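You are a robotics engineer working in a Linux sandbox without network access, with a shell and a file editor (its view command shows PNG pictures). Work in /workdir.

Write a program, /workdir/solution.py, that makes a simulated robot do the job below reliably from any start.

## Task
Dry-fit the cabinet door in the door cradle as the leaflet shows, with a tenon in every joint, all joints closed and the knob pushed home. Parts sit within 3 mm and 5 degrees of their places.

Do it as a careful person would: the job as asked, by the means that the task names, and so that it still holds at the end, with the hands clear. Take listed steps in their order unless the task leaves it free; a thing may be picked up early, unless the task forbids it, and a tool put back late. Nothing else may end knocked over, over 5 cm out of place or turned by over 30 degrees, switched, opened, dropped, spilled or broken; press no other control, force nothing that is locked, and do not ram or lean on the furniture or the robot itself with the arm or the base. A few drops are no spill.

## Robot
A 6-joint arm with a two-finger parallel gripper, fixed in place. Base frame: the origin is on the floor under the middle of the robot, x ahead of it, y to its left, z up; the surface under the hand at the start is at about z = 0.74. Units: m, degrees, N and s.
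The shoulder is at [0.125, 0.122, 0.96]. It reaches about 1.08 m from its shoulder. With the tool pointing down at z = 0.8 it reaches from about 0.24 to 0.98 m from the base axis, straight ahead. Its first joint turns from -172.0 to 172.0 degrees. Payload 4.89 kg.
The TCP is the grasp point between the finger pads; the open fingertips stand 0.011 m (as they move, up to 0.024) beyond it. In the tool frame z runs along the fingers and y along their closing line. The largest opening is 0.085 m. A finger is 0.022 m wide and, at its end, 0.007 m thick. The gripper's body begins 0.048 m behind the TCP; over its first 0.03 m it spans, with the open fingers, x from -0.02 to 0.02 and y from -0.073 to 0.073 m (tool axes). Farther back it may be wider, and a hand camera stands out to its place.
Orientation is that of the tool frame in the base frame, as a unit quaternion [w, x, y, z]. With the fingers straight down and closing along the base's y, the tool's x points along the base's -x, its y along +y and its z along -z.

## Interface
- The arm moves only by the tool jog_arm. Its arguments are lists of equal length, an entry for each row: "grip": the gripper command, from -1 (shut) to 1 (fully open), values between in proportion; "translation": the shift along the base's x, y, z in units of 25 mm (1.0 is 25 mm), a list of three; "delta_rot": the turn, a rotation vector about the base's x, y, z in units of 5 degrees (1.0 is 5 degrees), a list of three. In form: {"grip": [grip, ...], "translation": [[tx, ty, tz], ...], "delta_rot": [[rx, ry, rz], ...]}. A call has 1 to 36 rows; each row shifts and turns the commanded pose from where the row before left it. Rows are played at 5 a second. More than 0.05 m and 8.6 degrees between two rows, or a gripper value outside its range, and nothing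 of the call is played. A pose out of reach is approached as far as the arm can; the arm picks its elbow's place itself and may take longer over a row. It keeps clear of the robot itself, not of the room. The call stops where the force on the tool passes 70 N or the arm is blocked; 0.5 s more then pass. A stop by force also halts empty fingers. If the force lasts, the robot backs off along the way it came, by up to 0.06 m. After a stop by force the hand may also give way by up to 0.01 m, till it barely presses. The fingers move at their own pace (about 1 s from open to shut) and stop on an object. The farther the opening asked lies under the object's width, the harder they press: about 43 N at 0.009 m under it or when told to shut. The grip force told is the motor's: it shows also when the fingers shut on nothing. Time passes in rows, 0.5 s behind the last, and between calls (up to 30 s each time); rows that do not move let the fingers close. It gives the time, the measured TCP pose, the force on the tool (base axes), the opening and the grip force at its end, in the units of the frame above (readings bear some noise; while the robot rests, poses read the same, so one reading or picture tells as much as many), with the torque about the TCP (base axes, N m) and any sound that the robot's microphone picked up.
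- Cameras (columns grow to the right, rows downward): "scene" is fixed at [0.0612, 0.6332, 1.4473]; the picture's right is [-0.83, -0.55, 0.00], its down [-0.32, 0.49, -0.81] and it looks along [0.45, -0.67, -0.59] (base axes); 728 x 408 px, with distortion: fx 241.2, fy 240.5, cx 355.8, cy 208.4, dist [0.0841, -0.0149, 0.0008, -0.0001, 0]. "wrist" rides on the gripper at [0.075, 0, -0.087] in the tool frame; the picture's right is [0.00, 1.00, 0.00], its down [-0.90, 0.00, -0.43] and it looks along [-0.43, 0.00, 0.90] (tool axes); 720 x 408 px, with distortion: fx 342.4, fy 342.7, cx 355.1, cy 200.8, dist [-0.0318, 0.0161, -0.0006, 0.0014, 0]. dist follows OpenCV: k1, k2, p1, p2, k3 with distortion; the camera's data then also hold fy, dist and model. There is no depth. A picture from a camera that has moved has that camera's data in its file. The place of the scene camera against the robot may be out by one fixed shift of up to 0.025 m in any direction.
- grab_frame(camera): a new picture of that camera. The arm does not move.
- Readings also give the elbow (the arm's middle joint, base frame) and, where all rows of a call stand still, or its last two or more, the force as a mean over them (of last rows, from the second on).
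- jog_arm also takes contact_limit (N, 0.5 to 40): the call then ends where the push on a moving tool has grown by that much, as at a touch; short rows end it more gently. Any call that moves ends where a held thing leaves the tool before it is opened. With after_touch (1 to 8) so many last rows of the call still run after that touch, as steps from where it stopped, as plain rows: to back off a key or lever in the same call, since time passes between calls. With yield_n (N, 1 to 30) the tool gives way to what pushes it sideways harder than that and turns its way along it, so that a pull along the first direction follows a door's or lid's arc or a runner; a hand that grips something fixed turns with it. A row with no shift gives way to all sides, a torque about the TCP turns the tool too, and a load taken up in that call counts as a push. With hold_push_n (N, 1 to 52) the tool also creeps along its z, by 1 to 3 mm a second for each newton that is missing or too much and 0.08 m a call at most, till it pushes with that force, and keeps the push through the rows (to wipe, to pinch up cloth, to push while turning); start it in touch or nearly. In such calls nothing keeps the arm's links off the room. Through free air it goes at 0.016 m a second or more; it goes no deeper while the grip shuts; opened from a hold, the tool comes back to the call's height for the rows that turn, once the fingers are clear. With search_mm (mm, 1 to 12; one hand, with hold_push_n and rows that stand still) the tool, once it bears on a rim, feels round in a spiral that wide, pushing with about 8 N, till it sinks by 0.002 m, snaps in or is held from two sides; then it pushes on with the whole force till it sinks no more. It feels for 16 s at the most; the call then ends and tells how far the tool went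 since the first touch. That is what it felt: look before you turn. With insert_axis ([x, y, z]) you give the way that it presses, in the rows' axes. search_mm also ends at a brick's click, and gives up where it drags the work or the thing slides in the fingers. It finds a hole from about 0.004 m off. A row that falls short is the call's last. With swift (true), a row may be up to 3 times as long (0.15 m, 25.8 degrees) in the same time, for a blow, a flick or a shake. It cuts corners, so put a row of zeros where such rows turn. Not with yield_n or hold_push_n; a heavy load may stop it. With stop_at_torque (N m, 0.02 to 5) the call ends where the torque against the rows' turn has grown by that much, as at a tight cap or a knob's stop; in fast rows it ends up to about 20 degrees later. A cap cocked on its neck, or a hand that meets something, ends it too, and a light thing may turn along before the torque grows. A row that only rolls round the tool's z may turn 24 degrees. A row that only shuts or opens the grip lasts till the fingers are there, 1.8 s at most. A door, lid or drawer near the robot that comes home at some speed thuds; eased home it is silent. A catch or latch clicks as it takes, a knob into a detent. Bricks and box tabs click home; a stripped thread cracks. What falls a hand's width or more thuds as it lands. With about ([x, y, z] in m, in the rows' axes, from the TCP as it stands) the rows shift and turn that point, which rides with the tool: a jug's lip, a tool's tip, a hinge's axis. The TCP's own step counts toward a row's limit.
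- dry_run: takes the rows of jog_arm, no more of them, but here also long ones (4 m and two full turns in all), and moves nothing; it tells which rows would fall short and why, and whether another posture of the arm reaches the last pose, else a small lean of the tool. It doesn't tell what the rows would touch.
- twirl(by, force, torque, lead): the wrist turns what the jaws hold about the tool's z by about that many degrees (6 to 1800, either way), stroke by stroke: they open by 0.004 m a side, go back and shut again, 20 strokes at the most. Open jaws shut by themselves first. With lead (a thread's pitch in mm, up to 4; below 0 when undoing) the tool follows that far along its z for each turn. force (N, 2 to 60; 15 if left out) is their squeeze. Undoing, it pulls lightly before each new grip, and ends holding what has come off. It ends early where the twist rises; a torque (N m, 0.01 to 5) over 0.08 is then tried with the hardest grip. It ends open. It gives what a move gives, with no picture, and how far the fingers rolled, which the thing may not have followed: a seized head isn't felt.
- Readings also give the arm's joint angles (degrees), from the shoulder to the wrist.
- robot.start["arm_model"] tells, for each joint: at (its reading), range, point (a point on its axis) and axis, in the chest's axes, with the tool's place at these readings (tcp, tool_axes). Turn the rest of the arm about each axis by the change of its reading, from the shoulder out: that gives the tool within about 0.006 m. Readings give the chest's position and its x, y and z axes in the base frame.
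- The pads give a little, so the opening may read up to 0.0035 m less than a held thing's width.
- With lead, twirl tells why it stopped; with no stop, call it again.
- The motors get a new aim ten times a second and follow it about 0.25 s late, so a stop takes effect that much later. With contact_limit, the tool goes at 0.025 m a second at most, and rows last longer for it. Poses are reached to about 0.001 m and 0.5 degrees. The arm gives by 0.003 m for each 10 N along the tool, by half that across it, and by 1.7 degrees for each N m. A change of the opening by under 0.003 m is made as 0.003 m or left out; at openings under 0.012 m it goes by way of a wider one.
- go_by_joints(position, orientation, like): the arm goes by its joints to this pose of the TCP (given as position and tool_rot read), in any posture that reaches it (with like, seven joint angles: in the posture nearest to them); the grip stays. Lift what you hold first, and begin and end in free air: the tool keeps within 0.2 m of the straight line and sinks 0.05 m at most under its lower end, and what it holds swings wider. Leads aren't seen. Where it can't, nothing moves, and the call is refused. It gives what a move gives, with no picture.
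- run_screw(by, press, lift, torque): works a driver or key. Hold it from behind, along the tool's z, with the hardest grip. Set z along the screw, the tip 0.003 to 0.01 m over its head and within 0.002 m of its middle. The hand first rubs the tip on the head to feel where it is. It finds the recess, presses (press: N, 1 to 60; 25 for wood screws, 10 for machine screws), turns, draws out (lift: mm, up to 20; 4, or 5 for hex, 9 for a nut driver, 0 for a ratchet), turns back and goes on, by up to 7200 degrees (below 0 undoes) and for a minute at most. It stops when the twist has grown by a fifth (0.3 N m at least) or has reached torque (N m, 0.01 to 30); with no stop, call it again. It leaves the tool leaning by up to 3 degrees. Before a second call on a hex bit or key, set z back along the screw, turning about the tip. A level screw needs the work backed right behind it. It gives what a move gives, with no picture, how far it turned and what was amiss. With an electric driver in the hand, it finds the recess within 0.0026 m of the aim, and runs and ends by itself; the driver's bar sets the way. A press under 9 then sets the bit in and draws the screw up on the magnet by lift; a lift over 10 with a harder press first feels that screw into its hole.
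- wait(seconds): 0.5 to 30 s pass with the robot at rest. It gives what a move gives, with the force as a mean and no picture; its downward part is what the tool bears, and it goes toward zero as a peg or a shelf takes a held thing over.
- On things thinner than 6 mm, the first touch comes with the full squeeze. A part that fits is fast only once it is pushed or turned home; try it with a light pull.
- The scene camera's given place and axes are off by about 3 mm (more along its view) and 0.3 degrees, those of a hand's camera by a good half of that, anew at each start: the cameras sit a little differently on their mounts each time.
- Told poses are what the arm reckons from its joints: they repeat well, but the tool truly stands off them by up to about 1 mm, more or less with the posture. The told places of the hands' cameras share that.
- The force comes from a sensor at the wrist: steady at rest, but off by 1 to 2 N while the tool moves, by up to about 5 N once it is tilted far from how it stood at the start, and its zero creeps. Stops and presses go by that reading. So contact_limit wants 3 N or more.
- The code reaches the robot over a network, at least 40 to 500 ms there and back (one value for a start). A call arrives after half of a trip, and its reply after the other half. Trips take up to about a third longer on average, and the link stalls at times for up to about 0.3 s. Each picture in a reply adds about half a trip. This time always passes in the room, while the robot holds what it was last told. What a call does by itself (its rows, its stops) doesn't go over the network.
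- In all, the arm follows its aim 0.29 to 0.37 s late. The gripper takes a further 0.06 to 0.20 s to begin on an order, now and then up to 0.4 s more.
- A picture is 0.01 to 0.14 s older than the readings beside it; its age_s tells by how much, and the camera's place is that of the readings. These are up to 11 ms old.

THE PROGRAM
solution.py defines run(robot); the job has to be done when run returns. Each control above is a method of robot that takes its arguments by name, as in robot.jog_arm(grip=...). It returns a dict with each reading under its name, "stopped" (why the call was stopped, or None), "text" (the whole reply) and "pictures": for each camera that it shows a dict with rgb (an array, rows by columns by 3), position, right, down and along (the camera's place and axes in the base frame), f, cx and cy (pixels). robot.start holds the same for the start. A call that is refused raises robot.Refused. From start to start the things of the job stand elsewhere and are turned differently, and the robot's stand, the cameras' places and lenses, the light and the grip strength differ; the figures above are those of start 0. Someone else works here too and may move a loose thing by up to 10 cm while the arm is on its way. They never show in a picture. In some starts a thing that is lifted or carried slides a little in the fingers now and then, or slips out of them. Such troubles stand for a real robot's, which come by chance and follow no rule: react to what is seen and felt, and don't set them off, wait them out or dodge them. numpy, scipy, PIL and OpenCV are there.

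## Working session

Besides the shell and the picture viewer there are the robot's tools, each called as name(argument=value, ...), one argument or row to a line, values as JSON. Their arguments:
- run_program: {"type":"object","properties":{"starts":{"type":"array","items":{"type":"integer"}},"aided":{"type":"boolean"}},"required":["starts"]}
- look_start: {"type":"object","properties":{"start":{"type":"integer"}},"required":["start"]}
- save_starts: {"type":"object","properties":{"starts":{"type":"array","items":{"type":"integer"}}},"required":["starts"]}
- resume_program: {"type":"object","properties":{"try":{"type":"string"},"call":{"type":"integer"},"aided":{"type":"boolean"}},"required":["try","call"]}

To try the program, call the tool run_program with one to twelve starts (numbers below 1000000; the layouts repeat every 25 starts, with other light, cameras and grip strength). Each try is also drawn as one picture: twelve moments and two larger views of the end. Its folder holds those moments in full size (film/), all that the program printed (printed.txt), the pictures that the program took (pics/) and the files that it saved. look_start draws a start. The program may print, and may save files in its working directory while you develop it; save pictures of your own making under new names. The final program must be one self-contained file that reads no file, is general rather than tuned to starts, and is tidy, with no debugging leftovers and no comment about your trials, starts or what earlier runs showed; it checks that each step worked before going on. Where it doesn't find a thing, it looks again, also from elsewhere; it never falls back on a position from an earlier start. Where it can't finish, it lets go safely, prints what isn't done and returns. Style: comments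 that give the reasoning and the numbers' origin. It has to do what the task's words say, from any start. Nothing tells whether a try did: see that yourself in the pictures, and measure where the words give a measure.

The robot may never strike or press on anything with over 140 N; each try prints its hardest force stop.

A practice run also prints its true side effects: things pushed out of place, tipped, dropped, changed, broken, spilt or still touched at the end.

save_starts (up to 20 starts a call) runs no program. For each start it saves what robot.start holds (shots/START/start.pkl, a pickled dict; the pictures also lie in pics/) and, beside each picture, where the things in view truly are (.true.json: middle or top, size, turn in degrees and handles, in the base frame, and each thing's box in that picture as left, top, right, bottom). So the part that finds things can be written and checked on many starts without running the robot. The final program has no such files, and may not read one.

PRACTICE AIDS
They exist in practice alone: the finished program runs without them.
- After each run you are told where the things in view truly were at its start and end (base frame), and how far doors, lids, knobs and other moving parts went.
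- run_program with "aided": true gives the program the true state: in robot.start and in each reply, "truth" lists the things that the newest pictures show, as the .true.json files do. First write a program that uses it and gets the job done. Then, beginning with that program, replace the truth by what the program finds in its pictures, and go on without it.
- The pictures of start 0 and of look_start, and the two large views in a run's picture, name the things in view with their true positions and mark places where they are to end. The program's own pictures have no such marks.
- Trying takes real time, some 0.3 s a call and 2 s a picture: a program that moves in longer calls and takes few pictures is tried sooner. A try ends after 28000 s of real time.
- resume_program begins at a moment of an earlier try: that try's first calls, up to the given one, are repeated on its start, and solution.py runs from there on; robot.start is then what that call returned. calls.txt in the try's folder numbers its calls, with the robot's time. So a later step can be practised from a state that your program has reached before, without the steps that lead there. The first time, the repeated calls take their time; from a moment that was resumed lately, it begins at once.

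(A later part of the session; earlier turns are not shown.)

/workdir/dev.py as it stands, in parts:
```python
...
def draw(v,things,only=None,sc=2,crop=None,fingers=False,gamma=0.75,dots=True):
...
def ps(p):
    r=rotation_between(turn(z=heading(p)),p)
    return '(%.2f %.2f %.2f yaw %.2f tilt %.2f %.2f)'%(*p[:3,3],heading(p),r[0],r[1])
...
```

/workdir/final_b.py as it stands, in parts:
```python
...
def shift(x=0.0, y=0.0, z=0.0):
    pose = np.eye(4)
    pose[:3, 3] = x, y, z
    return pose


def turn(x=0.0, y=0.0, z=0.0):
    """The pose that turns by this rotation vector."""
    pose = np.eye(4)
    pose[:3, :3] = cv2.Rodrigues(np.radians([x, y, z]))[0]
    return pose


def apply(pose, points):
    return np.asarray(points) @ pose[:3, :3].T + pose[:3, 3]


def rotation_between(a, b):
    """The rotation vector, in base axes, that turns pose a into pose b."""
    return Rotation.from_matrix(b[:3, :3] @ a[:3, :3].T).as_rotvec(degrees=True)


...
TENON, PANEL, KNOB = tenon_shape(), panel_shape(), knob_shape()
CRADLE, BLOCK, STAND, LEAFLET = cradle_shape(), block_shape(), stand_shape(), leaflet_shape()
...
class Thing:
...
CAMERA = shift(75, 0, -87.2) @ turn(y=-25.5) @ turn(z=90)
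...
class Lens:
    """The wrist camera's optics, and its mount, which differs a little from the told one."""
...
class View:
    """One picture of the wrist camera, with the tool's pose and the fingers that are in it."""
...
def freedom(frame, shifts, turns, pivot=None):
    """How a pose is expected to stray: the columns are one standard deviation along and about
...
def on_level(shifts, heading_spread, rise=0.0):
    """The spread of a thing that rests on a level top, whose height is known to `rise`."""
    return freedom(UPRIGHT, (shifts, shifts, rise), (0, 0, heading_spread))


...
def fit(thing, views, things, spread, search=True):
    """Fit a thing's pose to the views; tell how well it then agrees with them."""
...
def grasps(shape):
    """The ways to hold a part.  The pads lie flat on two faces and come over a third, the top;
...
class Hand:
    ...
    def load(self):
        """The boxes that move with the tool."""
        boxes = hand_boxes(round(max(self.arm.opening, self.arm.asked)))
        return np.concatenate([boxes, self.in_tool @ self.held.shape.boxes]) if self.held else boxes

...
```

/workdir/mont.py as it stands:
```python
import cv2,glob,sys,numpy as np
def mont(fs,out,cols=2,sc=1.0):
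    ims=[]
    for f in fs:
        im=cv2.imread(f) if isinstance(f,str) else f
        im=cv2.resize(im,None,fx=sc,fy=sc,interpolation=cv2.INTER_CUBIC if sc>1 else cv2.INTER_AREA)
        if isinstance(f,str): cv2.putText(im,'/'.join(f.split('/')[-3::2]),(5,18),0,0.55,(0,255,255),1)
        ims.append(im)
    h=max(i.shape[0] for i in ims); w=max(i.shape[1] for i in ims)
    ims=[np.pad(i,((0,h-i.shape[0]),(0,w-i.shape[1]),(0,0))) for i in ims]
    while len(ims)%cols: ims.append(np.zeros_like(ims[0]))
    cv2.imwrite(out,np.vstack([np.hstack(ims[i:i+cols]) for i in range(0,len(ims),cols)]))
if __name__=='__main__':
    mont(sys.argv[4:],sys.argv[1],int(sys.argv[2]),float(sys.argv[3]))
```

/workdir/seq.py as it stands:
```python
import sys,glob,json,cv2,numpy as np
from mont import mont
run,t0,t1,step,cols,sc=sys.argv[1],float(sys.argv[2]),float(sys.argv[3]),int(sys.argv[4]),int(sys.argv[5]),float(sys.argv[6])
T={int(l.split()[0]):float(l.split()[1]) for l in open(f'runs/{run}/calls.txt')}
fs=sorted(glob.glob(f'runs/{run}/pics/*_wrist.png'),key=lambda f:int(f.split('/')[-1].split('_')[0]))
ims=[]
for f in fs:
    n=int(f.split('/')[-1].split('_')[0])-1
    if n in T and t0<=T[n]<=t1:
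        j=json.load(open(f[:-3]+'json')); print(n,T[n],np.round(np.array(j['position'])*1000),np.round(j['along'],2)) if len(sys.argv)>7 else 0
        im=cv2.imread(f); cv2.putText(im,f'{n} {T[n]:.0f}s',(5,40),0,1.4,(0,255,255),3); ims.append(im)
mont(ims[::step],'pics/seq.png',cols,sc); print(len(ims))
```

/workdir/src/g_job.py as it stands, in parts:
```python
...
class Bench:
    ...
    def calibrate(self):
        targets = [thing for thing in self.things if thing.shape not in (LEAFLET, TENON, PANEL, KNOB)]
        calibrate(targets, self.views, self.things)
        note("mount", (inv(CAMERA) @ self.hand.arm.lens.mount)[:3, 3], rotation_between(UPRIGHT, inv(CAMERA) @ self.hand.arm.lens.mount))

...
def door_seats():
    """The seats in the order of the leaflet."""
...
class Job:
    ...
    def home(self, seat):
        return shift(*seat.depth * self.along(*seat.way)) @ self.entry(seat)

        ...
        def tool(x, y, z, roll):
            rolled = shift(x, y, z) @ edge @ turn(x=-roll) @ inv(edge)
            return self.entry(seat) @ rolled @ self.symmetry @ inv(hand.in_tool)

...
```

run_program(
  starts=[22,23,24,219,217],
  aided=false,
)

```text
start 22: the program ran to its end; ended at 1411 s after 974 calls; force stops 0; side effects: none; picture: runs/061_start22/film.png
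truly, at the start (base frame, m): plain door stile middle [0.633, -0.119, 0.762], turned -91.0 degrees; bored door stile middle [0.577, -0.12, 0.762], turned 89.0 degrees; door end rail middle [0.744, 0.057, 0.795], turned 125.0 degrees; beech tenon middle [0.73, -0.463, 0.772], turned -67.0 degrees; beech tenon middle [0.805, -0.501, 0.772], turned -67.0 degrees; twin-grooved rail middle [0.571, 0.274, 0.795], turned -103.0 degrees; beech tenon middle [0.755, -0.522, 0.772], turned -67.0 degrees; beech tenon middle [0.831, -0.42, 0.772], turned -67.0 degrees; door end rail middle [0.636, 0.256, 0.795], turned 115.0 degrees; beech tenon middle [0.78, -0.442, 0.772], turned -67.0 degrees; beech tenon middle [0.856, -0.479, 0.772], turned -67.0 degrees; walnut door panel middle [0.76, 0.15, 0.81], turned -90.0 degrees; walnut door panel middle [0.82, 0.15, 0.81], turned -90.0 degrees; walnut door knob middle [0.871, -0.203, 0.76], turned -92.0 degrees; rail stand middle [0.7, 0.15, 0.752], turned -90.0 degrees
truly, at the end (base frame, m): plain door stile middle [0.76, -0.15, 0.774], turned -90.0 degrees; bored door stile middle [0.76, -0.151, 0.929], turned -90.0 degrees; door end rail middle [0.761, -0.024, 0.852], turned -90.0 degrees; twin-grooved rail middle [0.76, -0.151, 0.852], turned -91.0 degrees; door end rail middle [0.76, -0.277, 0.852], turned 90.0 degrees; walnut door panel middle [0.76, -0.088, 0.851], turned -90.0 degrees; walnut door panel middle [0.76, -0.214, 0.851], turned -90.0 degrees; walnut door knob middle [0.744, -0.15, 0.937], turned 104.0 degrees
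The door is fitted together and the knob is home.

start 23: the program ran to its end; ended at 1748 s after 1338 calls; force stops 0; side effects: none; picture: runs/061_start23/film.png
truly, at the start (base frame, m): plain door stile middle [0.711, -0.071, 0.762], turned 89.0 degrees; bored door stile middle [0.657, -0.001, 0.762], turned -91.0 degrees; door end rail middle [0.976, 0.136, 0.795], turned 135.0 degrees; beech tenon middle [0.708, -0.277, 0.772], turned -95.0 degrees; beech tenon middle [0.757, -0.346, 0.772], turned -95.0 degrees; twin-grooved rail middle [0.726, 0.445, 0.795], turned -167.0 degrees; beech tenon middle [0.703, -0.341, 0.772], turned -95.0 degrees; beech tenon middle [0.818, -0.287, 0.772], turned -95.0 degrees; door end rail middle [0.821, 0.427, 0.795], turned -112.0 degrees; beech tenon middle [0.763, -0.282, 0.772], turned -95.0 degrees; beech tenon middle [0.812, -0.351, 0.772], turned -95.0 degrees; walnut door panel middle [0.86, 0.3, 0.81], turned -90.0 degrees; walnut door panel middle [0.92, 0.3, 0.81], turned -90.0 degrees; walnut door knob middle [0.899, -0.244, 0.76], turned -108.0 degrees; rail stand middle [0.8, 0.3, 0.752], turned -90.0 degrees
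truly, at the end (base frame, m): plain door stile middle [0.86, 0.0, 0.774], turned 90.0 degrees; bored door stile middle [0.86, 0.001, 0.929], turned -90.0 degrees; door end rail middle [0.86, -0.127, 0.852], turned 90.0 degrees; twin-grooved rail middle [0.861, 0.0, 0.852], turned 90.0 degrees; door end rail middle [0.861, 0.128, 0.852], turned -90.0 degrees; walnut door panel middle [0.86, 0.064, 0.851], turned -90.0 degrees; walnut door panel middle [0.86, -0.063, 0.851], turned -90.0 degrees; walnut door knob middle [0.844, 0.001, 0.938], turned 90.0 degrees
The door is fitted together and the knob is home.

start 24: the program ran to its end; ended at 1781 s after 1104 calls; force stops 0; side effects: none; picture: runs/061_start24/film.png
truly, at the start (base frame, m): plain door stile middle [0.655, 0.009, 0.762], turned -81.0 degrees; bored door stile middle [0.567, 0.032, 0.762], turned -85.0 degrees; door end rail middle [0.87, 0.151, 0.795], turned -145.0 degrees; beech tenon middle [0.693, -0.341, 0.772], turned -106.0 degrees; beech tenon middle [0.728, -0.418, 0.772], turned -106.0 degrees; twin-grooved rail middle [1.013, 0.209, 0.795], turned 12.0 degrees; beech tenon middle [0.675, -0.403, 0.772], turned -106.0 degrees; beech tenon middle [0.799, -0.372, 0.772], turned -106.0 degrees; door end rail middle [0.885, 0.072, 0.795], turned 94.0 degrees; beech tenon middle [0.746, -0.356, 0.772], turned -106.0 degrees; beech tenon middle [0.781, -0.433, 0.772], turned -106.0 degrees; walnut door panel middle [0.745, 0.284, 0.81], turned -86.0 degrees; walnut door panel middle [0.805, 0.288, 0.81], turned -86.0 degrees; walnut door knob middle [0.524, -0.357, 0.76], turned -147.0 degrees; rail stand middle [0.685, 0.279, 0.752], turned -86.0 degrees
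truly, at the end (base frame, m): plain door stile middle [0.76, -0.049, 0.774], turned -90.0 degrees; bored door stile middle [0.761, -0.05, 0.93], turned -90.0 degrees; door end rail middle [0.761, 0.077, 0.852], turned -90.0 degrees; twin-grooved rail middle [0.761, -0.05, 0.852], turned -90.0 degrees; door end rail middle [0.761, -0.177, 0.852], turned 90.0 degrees; walnut door panel middle [0.76, 0.014, 0.851], turned -90.0 degrees; walnut door panel middle [0.761, -0.114, 0.851], turned -90.0 degrees; walnut door knob middle [0.744, -0.05, 0.937], turned -88.0 degrees
The door is fitted together and the knob is home.

start 219: the program ran to its end; ended at 1346 s after 972 calls; force stops 0; side effects: none; picture: runs/061_start219/film.png
truly, at the start (base frame, m): plain door stile middle [0.753, -0.055, 0.762], turned -91.0 degrees; bored door stile middle [0.678, -0.115, 0.762], turned -101.0 degrees; door end rail middle [0.925, 0.323, 0.795], turned 66.0 degrees; beech tenon middle [0.751, -0.336, 0.772], turned -104.0 degrees; beech tenon middle [0.788, -0.412, 0.772], turned -104.0 degrees; twin-grooved rail middle [0.63, 0.22, 0.795], turned -84.0 degrees; beech tenon middle [0.735, -0.399, 0.772], turned -104.0 degrees; beech tenon middle [0.857, -0.364, 0.772], turned -104.0 degrees; door end rail middle [0.678, 0.065, 0.795], turned -180.0 degrees; beech tenon middle [0.804, -0.35, 0.772], turned -104.0 degrees; beech tenon middle [0.841, -0.426, 0.772], turned -104.0 degrees; walnut door panel middle [0.866, 0.188, 0.81], turned -91.0 degrees; walnut door panel middle [0.926, 0.187, 0.81], turned -91.0 degrees; walnut door knob middle [0.995, -0.411, 0.76], turned -1.0 degrees
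truly, at the end (base frame, m): plain door stile middle [0.859, -0.1, 0.774], turned -90.0 degrees; bored door stile middle [0.86, -0.1, 0.929], turned -90.0 degrees; door end rail middle [0.859, -0.226, 0.852], turned 90.0 degrees; twin-grooved rail middle [0.859, -0.1, 0.852], turned -90.0 degrees; door end rail middle [0.86, 0.027, 0.852], turned -90.0 degrees; walnut door panel middle [0.86, -0.036, 0.851], turned -90.0 degrees; walnut door panel middle [0.86, -0.163, 0.851], turned -90.0 degrees; walnut door knob middle [0.843, -0.1, 0.937], turned -88.0 degrees
The door is fitted together and the knob is home.

start 217: the program ran to its end; ended at 1719 s after 1182 calls; force stops 0; side effects: none; picture: runs/061_start217/film.png
truly, at the start (base frame, m): plain door stile middle [0.675, -0.069, 0.762], turned -85.0 degrees; bored door stile middle [0.591, -0.219, 0.762], turned -87.0 degrees; door end rail middle [0.606, -0.012, 0.795], turned 178.0 degrees; beech tenon middle [0.668, -0.455, 0.772], turned -79.0 degrees; beech tenon middle [0.734, -0.508, 0.772], turned -79.0 degrees; twin-grooved rail middle [0.59, 0.137, 0.795], turned -117.0 degrees; beech tenon middle [0.68, -0.518, 0.772], turned -79.0 degrees; beech tenon middle [0.777, -0.435, 0.772], turned -79.0 degrees; door end rail middle [0.819, 0.068, 0.795], turned -18.0 degrees; beech tenon middle [0.722, -0.445, 0.772], turned -79.0 degrees; beech tenon middle [0.788, -0.498, 0.772], turned -79.0 degrees; walnut door panel middle [0.846, 0.172, 0.81], turned -93.0 degrees; walnut door panel middle [0.905, 0.169, 0.81], turned -93.0 degrees; walnut door knob middle [0.893, -0.2, 0.76], turned -75.0 degrees; rail stand middle [0.786, 0.175, 0.752], turned -93.0 degrees
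truly, at the end (base frame, m): plain door stile middle [0.81, -0.149, 0.774], turned -90.0 degrees; bored door stile middle [0.81, -0.149, 0.93], turned -90.0 degrees; door end rail middle [0.81, -0.022, 0.852], turned -89.0 degrees; twin-grooved rail middle [0.81, -0.149, 0.852], turned -90.0 degrees; door end rail middle [0.81, -0.276, 0.852], turned 90.0 degrees; walnut door panel middle [0.81, -0.085, 0.851], turned -90.0 degrees; walnut door panel middle [0.81, -0.213, 0.851], turned -90.0 degrees; walnut door knob middle [0.794, -0.148, 0.937], turned -89.0 degrees
The door is fitted together and the knob is home.
```

```bash
cd /workdir; cat > ev.py <<'E'
import sys,glob,json,cv2,numpy as np
from mont import mont
ims=[]
for run in sys.argv[1:]:
  for d in sorted(glob.glob(f'runs/{run}*')):
    fs=sorted(glob.glob(d+'/pics/*_wrist.png'),key=lambda f:int(f.split('/')[-1].split('_')[0]))
    z=np.array([json.load(open(f[:-3]+'json'))['position'][2]*1000 for f in fs]); N=[int(f.split('/')[-1].split('_')[0]) for f in fs]
    ev=[];i=30
    while i<len(fs)-4:
        if any((abs(z[i:i+5]-h)<4).sum()>=4 and abs(z[i]-h)<4 for h in (1090,1180)):
            ev.append(N[i])
            for k,tag in ((i-1,'before'),(i+1,'search'),(min(i+6,len(fs)-1),'found')):
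                im=cv2.imread(fs[k]); cv2.putText(im,f'{d[9:]} {N[k]} {tag}',(5,36),0,1.2,(0,255,255),3); ims.append(im)
            i+=8
        else: i+=1
    print(d,N[-1],ev)
if ims: mont(ims,'pics/seq.png',6,0.42)
E
python3 ev.py 061 
```

```text
runs/061_start217 1246 [365, 1071, 1230]
runs/061_start219 1028 [926, 1013]
runs/061_start22 1035 [926, 1020]
runs/061_start23 1401 [1046, 1386]
runs/061_start24 1169 [1004, 1154]
```

View /workdir/pics/seq.png

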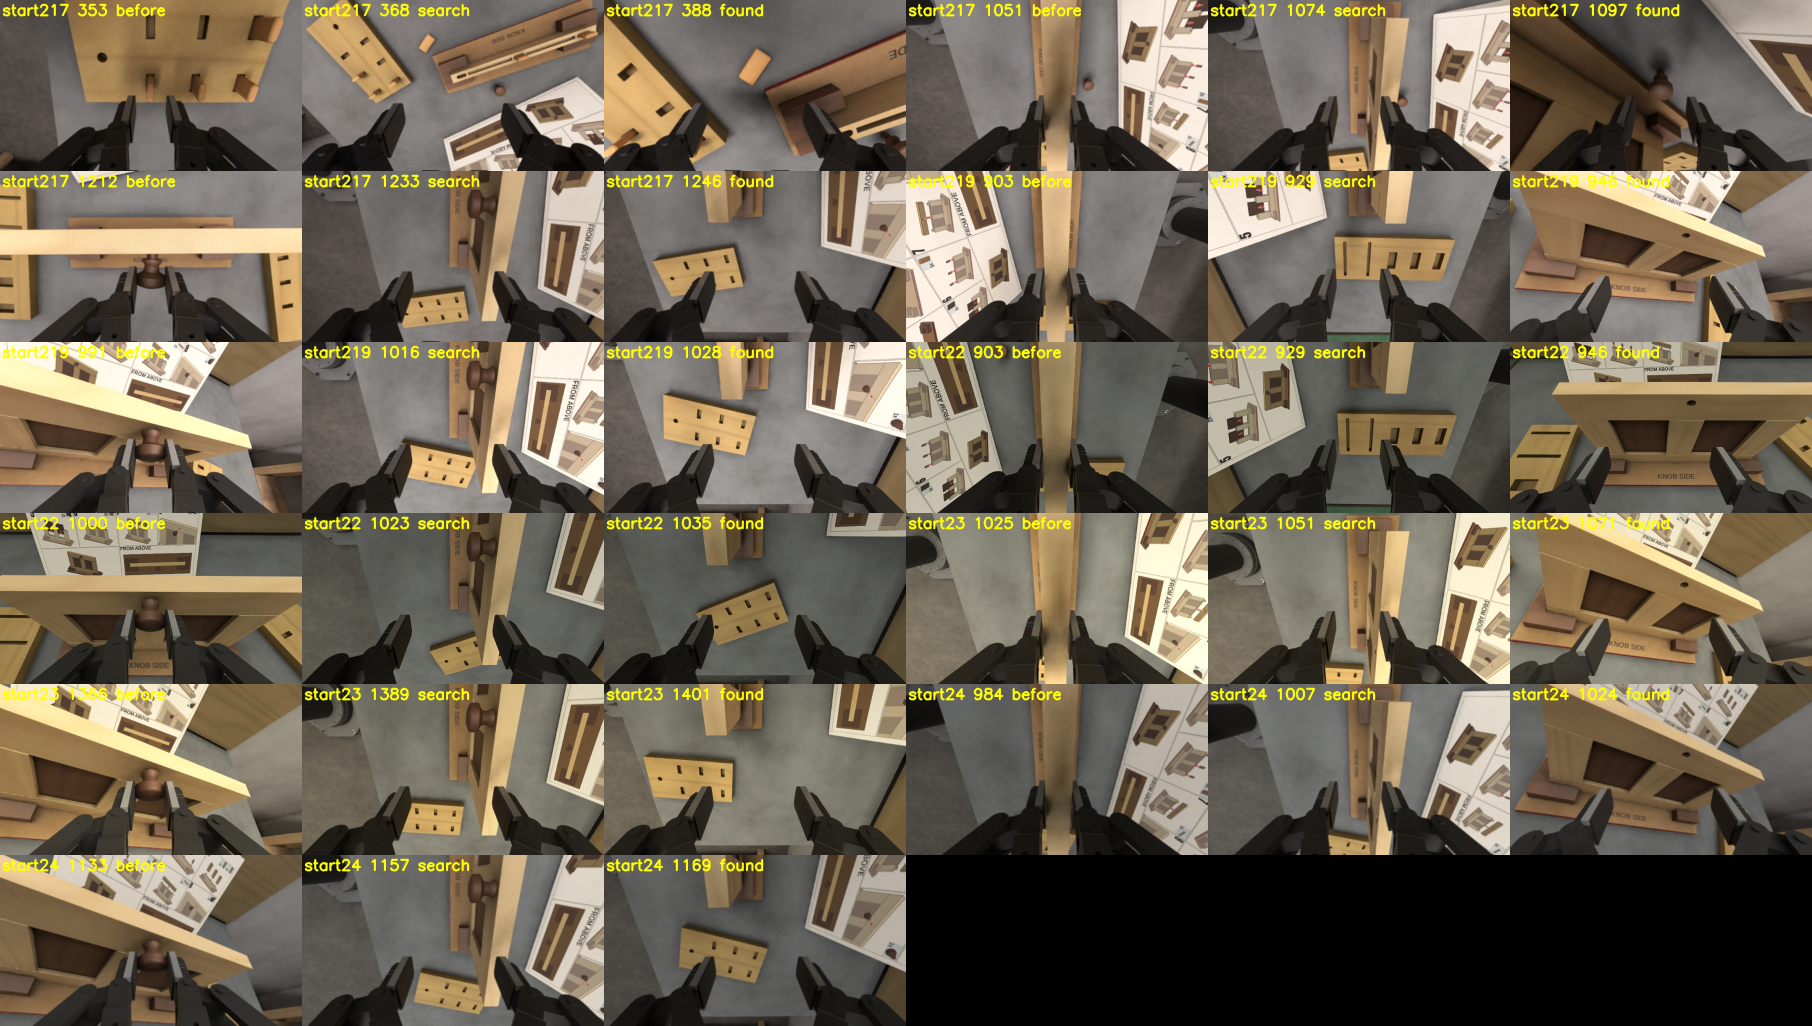

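```bash
cd /workdir; cat > st.py <<'E'
import sys,glob,json,numpy as np
for d in sys.argv[1:]:
    fs=sorted(glob.glob('runs/'+d+'/pics/*_wrist.png'),key=lambda f:int(f.split('/')[-1].split('_')[0]))
    N=np.array([int(f.split('/')[-1].split('_')[0]) for f in fs]); g=np.diff(N)
    print(d,len(N),[(int(n),int(k)) for n,k in zip(N,g) if k>15])
E
python3 st.py 061_start22 061_start23 061_start24 061_start217 061_start219; tail -2 runs/061_start23/calls.txt; python3 seq.py 061_start23 1370 1750 3 8 0.3
```

```text
061_start22 177 [(175, 16), (238, 21), (296, 18), (350, 16), (402, 23), (518, 23), (581, 22), (645, 23), (705, 23), (764, 21), (822, 18), (903, 23), (1000, 20)]
061_start23 261 [(174, 21), (244, 21), (303, 19), (359, 22), (424, 18), (480, 22), (537, 16), (594, 19), (668, 17), (826, 21), (886, 21), (1025, 21), (1366, 20)]
061_start24 216 [(263, 19), (329, 21), (386, 16), (437, 21), (494, 19), (550, 16), (602, 20), (667, 21), (730, 22), (842, 17), (896, 22), (984, 20), (1133, 21)]
061_start217 214 [(178, 19), (245, 24), (306, 21), (466, 20), (524, 17), (582, 21), (698, 16), (729, 16), (745, 21), (861, 21), (916, 21), (969, 21), (1051, 20), (1212, 18)]
061_start219 180 [(173, 19), (238, 23), (299, 20), (353, 20), (411, 16), (465, 16), (518, 21), (579, 18), (663, 16), (716, 21), (771, 21), (824, 17), (903, 23), (991, 22)]
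1337 1744.0 s grab_frame
1338 1748.5 s jog_arm
75
```

View /workdir/pics/seq.png

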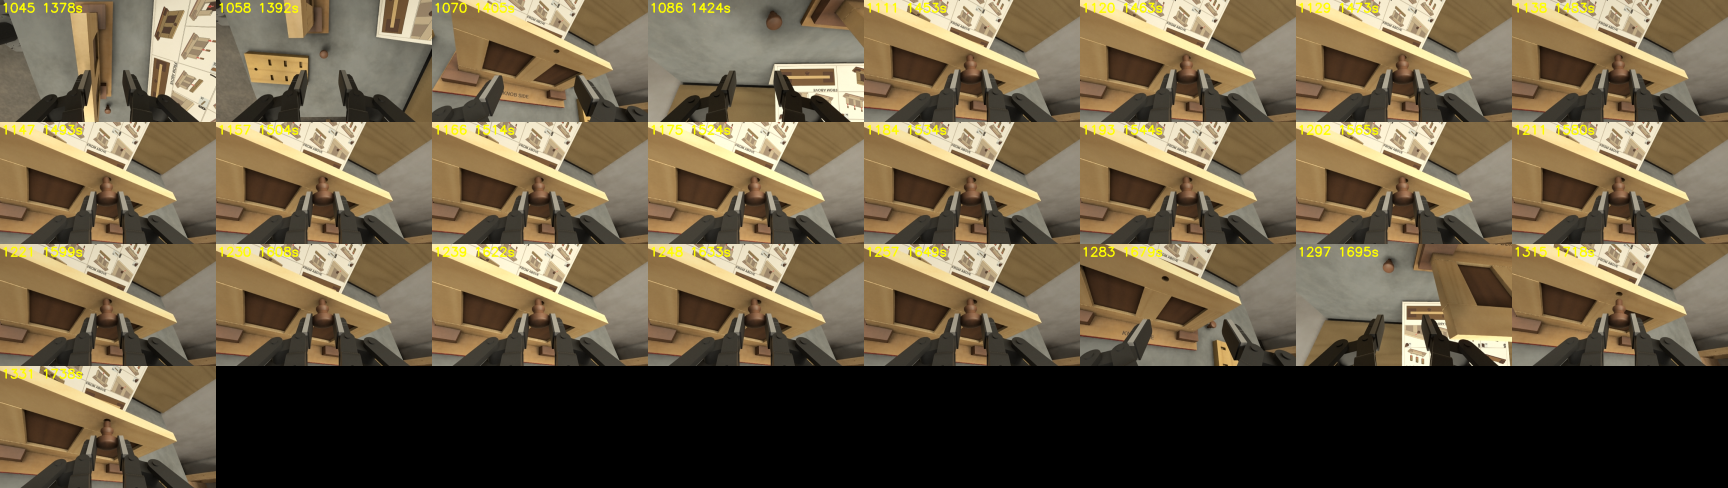

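```bash
cd /workdir; python3 - <<'E'
import glob,json,cv2,numpy as np
from mont import mont
fs=sorted(glob.glob('runs/061_start23/pics/*_wrist.png'),key=lambda f:int(f.split('/')[-1].split('_')[0]))
ims=[];p0=None
for f in fs:
    n=int(f.split('/')[-1].split('_')[0])
    if 1095<n<1265 or 1310<n<1370:
        p=np.array(json.load(open(f[:-3]+'json'))['position'])*1000; p0=p if p0 is None or n in(1316,) else p0
        im=cv2.resize(cv2.imread(f)[150:290,295:425],None,fx=1.4,fy=1.4,interpolation=cv2.INTER_CUBIC); d=p-p0
        cv2.putText(im,'%d %.1f %.1f %.1f'%(n,*d),(2,12),0,0.42,(0,255,255),1); ims.append(im)
mont(ims,'pics/seq.png',10,1)
E
```

```text
(no output)
```

View /workdir/pics/seq.png

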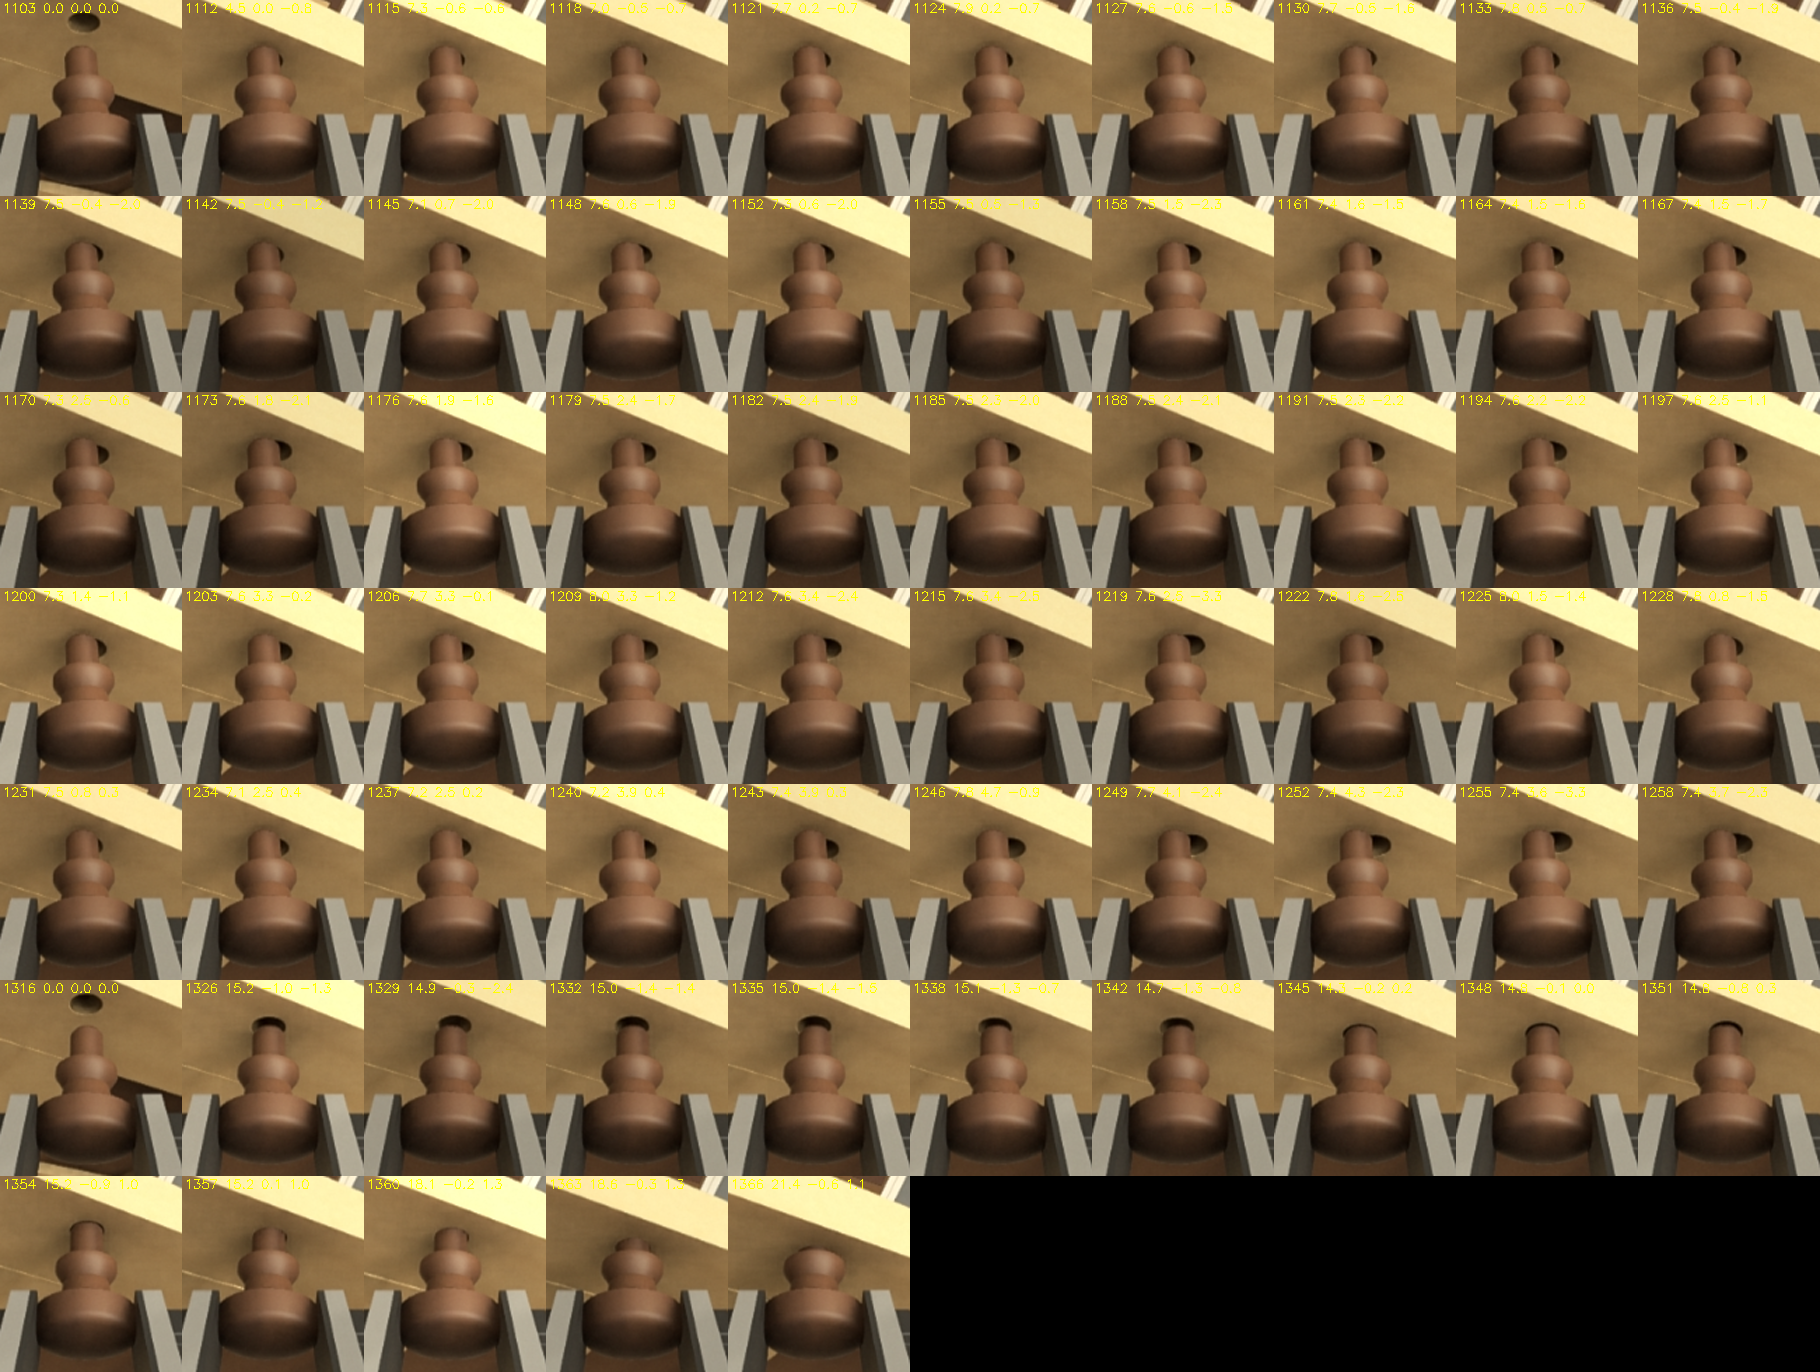

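```bash
cd /workdir; cat > t14.py <<'E'
from dev import *
import json
d='runs/061_start23/pics/'
lens=None
def view(n,op=85):
    global lens
    f=f'{d}{n:03d}_wrist.'; pic=json.load(open(f+'json')); pic['rgb']=cv2.imread(f+'png')[...,::-1].copy()
    lens=lens or Lens(pic)
    axes=np.array([pic['right'],pic['down'],pic['along']]).T; R=axes@CAMERA[:3,:3].T
    v=View(lens,pic,np.array(pic['position'])*1000-R@CAMERA[:3,3],op); v.rgb=pic['rgb']; v.id=n; return v
ns=sorted(int(f.split('/')[-1].split('_')[0]) for f in glob.glob(d+'*_wrist.png'))
V=[view(n) for n in ns[1:17]]
cr=Thing(CRADLE,shift(860,0,740)@turn(z=-90)); T=[cr]
fit(cr,V,T,on_level(2,1)); calibrate([cr],V,T); print(ps(cr.pose),(inv(CAMERA)@lens.mount)[:3,3])
ims=[]
for n in (1103,1316):
    v=view(n,27.6); home=cr.pose@door_seats()[-1].pose
    g=min(((norm(rotation_between(home@g.tool,v.tool)),i,g) for i,g in enumerate(grasps(KNOB)) if g.for_fitting))[2]
    k=Thing(KNOB,v.tool@inv(g.tool)); v.held=k; exp=k.pose; pads=apply(v.tool,g.pads); closing=v.tool[:3,1]
    for sway,roll in ((0.2,0.2),(3,0.2),(3,3)):
        R=[]
        for dx in range(-8,9,2):
          for dz in range(-8,9,2):
            k.pose=shift(dx,0,dz)@exp
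            R.append((fit(k,[v],T,freedom(v.tool,(1.5,0.4,2),(sway,2.5,roll),pads-k.place)),k.pose))
        s,k.pose=max(R,key=lambda r:r[0]); tip=apply(inv(v.tool),apply(k.pose,-20*Z))
        print(n,sway,roll,'%.2f'%s,(inv(v.tool)@k.pose-inv(g.tool))[:3,3],rotation_between(inv(g.tool),inv(v.tool)@k.pose),'tip',tip)
        ims.append(draw(v,T,[k],sc=3,crop=(k.place,130,140)))
mont(ims,'pics/m1.png',3,1)
E
python3 t14.py; python3 - <<'E'
import glob,cv2
from mont import mont
ims=[]
for run,a,b,st in (('061_start24',95,265,2),('061_start23',640,830,1)):
    fs=sorted(glob.glob(f'runs/{run}/pics/*_wrist.png'),key=lambda f:int(f.split('/')[-1].split('_')[0]))
    for f in [f for f in fs if a<int(f.split('/')[-1].split('_')[0])<b][::st]:
        im=cv2.imread(f); cv2.putText(im,run[9:]+' '+f.split('/')[-1][:4],(5,40),0,1.4,(0,255,255),3); ims.append(im)
mont(ims,'pics/seq.png',8,0.31)
E
```

```text
(859.38 0.29 740.00 yaw -90.00 tilt 0.00 0.00) [0.54 1.21 0.05]
1103 0.2 0.2 0.65 [ 0.07 -0.5   2.63] [ 0.03  2.23 -0.02] tip [17.13 -0.51 46.1 ]
1103 3 0.2 0.78 [0.82 0.41 2.25] [ 4.47 -0.94 -0.03] tip [16.94 -0.95 46.23]
1103 3 3 0.77 [0.86 0.41 2.21] [ 4.24 -0.93 -0.62] tip [16.97 -0.98 46.18]
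1316 0.2 0.2 0.76 [0.8  0.87 2.38] [-0.08 -0.74  0.05] tip [16.98  0.9  46.38]
1316 3 0.2 0.77 [0.81 0.88 2.38] [-0.46 -0.75  0.  ] tip [16.99  1.02 46.37]
1316 3 3 0.77 [0.8  0.88 2.37] [-0.49 -0.71 -0.02] tip [16.99  1.02 46.37]
```

View /workdir/pics/seq.png

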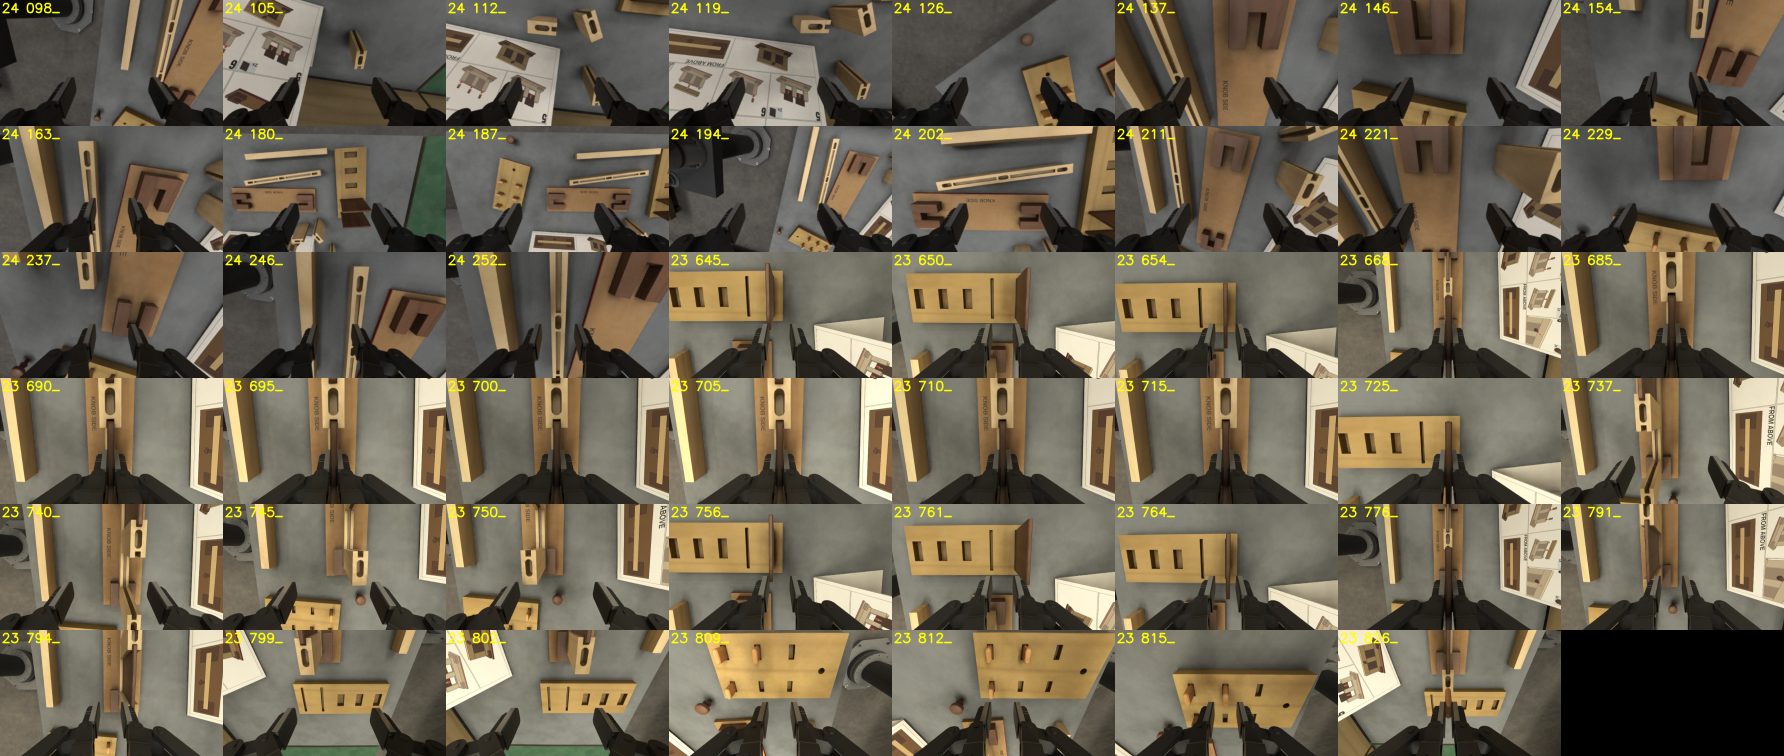

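```bash
cd /workdir && cmp solution.py final_b.py && echo same && wc -l solution.py && python3 lint.py; ls; ls runs 2>/dev/null | tail
```

```text
same
2440 solution.py
undefined set()
P0.pkl
__pycache__
build.sh
cal.py
cmp.py
cov.py
cov.sh
cov_a.txt
cov_b.txt
cov_p.txt
cov_r.txt
dbg.py
dev.py
e1.py
e2.py
e3.py
e4.py
e5.py
e6.py
e7.py
ed.py
ev.py
final_a.py
final_b.py
fr.py
g1.py
g2.py
g3.py
g4.py
geo.py
gym.py
holds.pkl
hv.py
inj.py
inj2.py
inj3.py
k1.py
k2.py
k3.py
k4.py
k5.py
k6.py
k7.py
kh.py
knob.py
lay.py
lib0.py
lib1.py
lint.py
logs.py
main.py
mont.py
moved.py
moved2.py
off.py
panel_rows.pkl
pg.py
pics
rec.py
res.sh
runs
seq.py
shots
sl.py
sl2.py
solution.py
src
src_052
src_059
st.py
start0
summ.py
sv.py
t1.py
t10.py
t11.py
t12.py
t13.py
t14.py
t2.py
t3.py
t4.py
t5.py
t6.py
t7.py
t8.py
t9.py
x.py
x0.py
060_start107
060_start109
060_start111
060_start112
060_start44
061_start217
061_start219
061_start22
061_start23
061_start24
```

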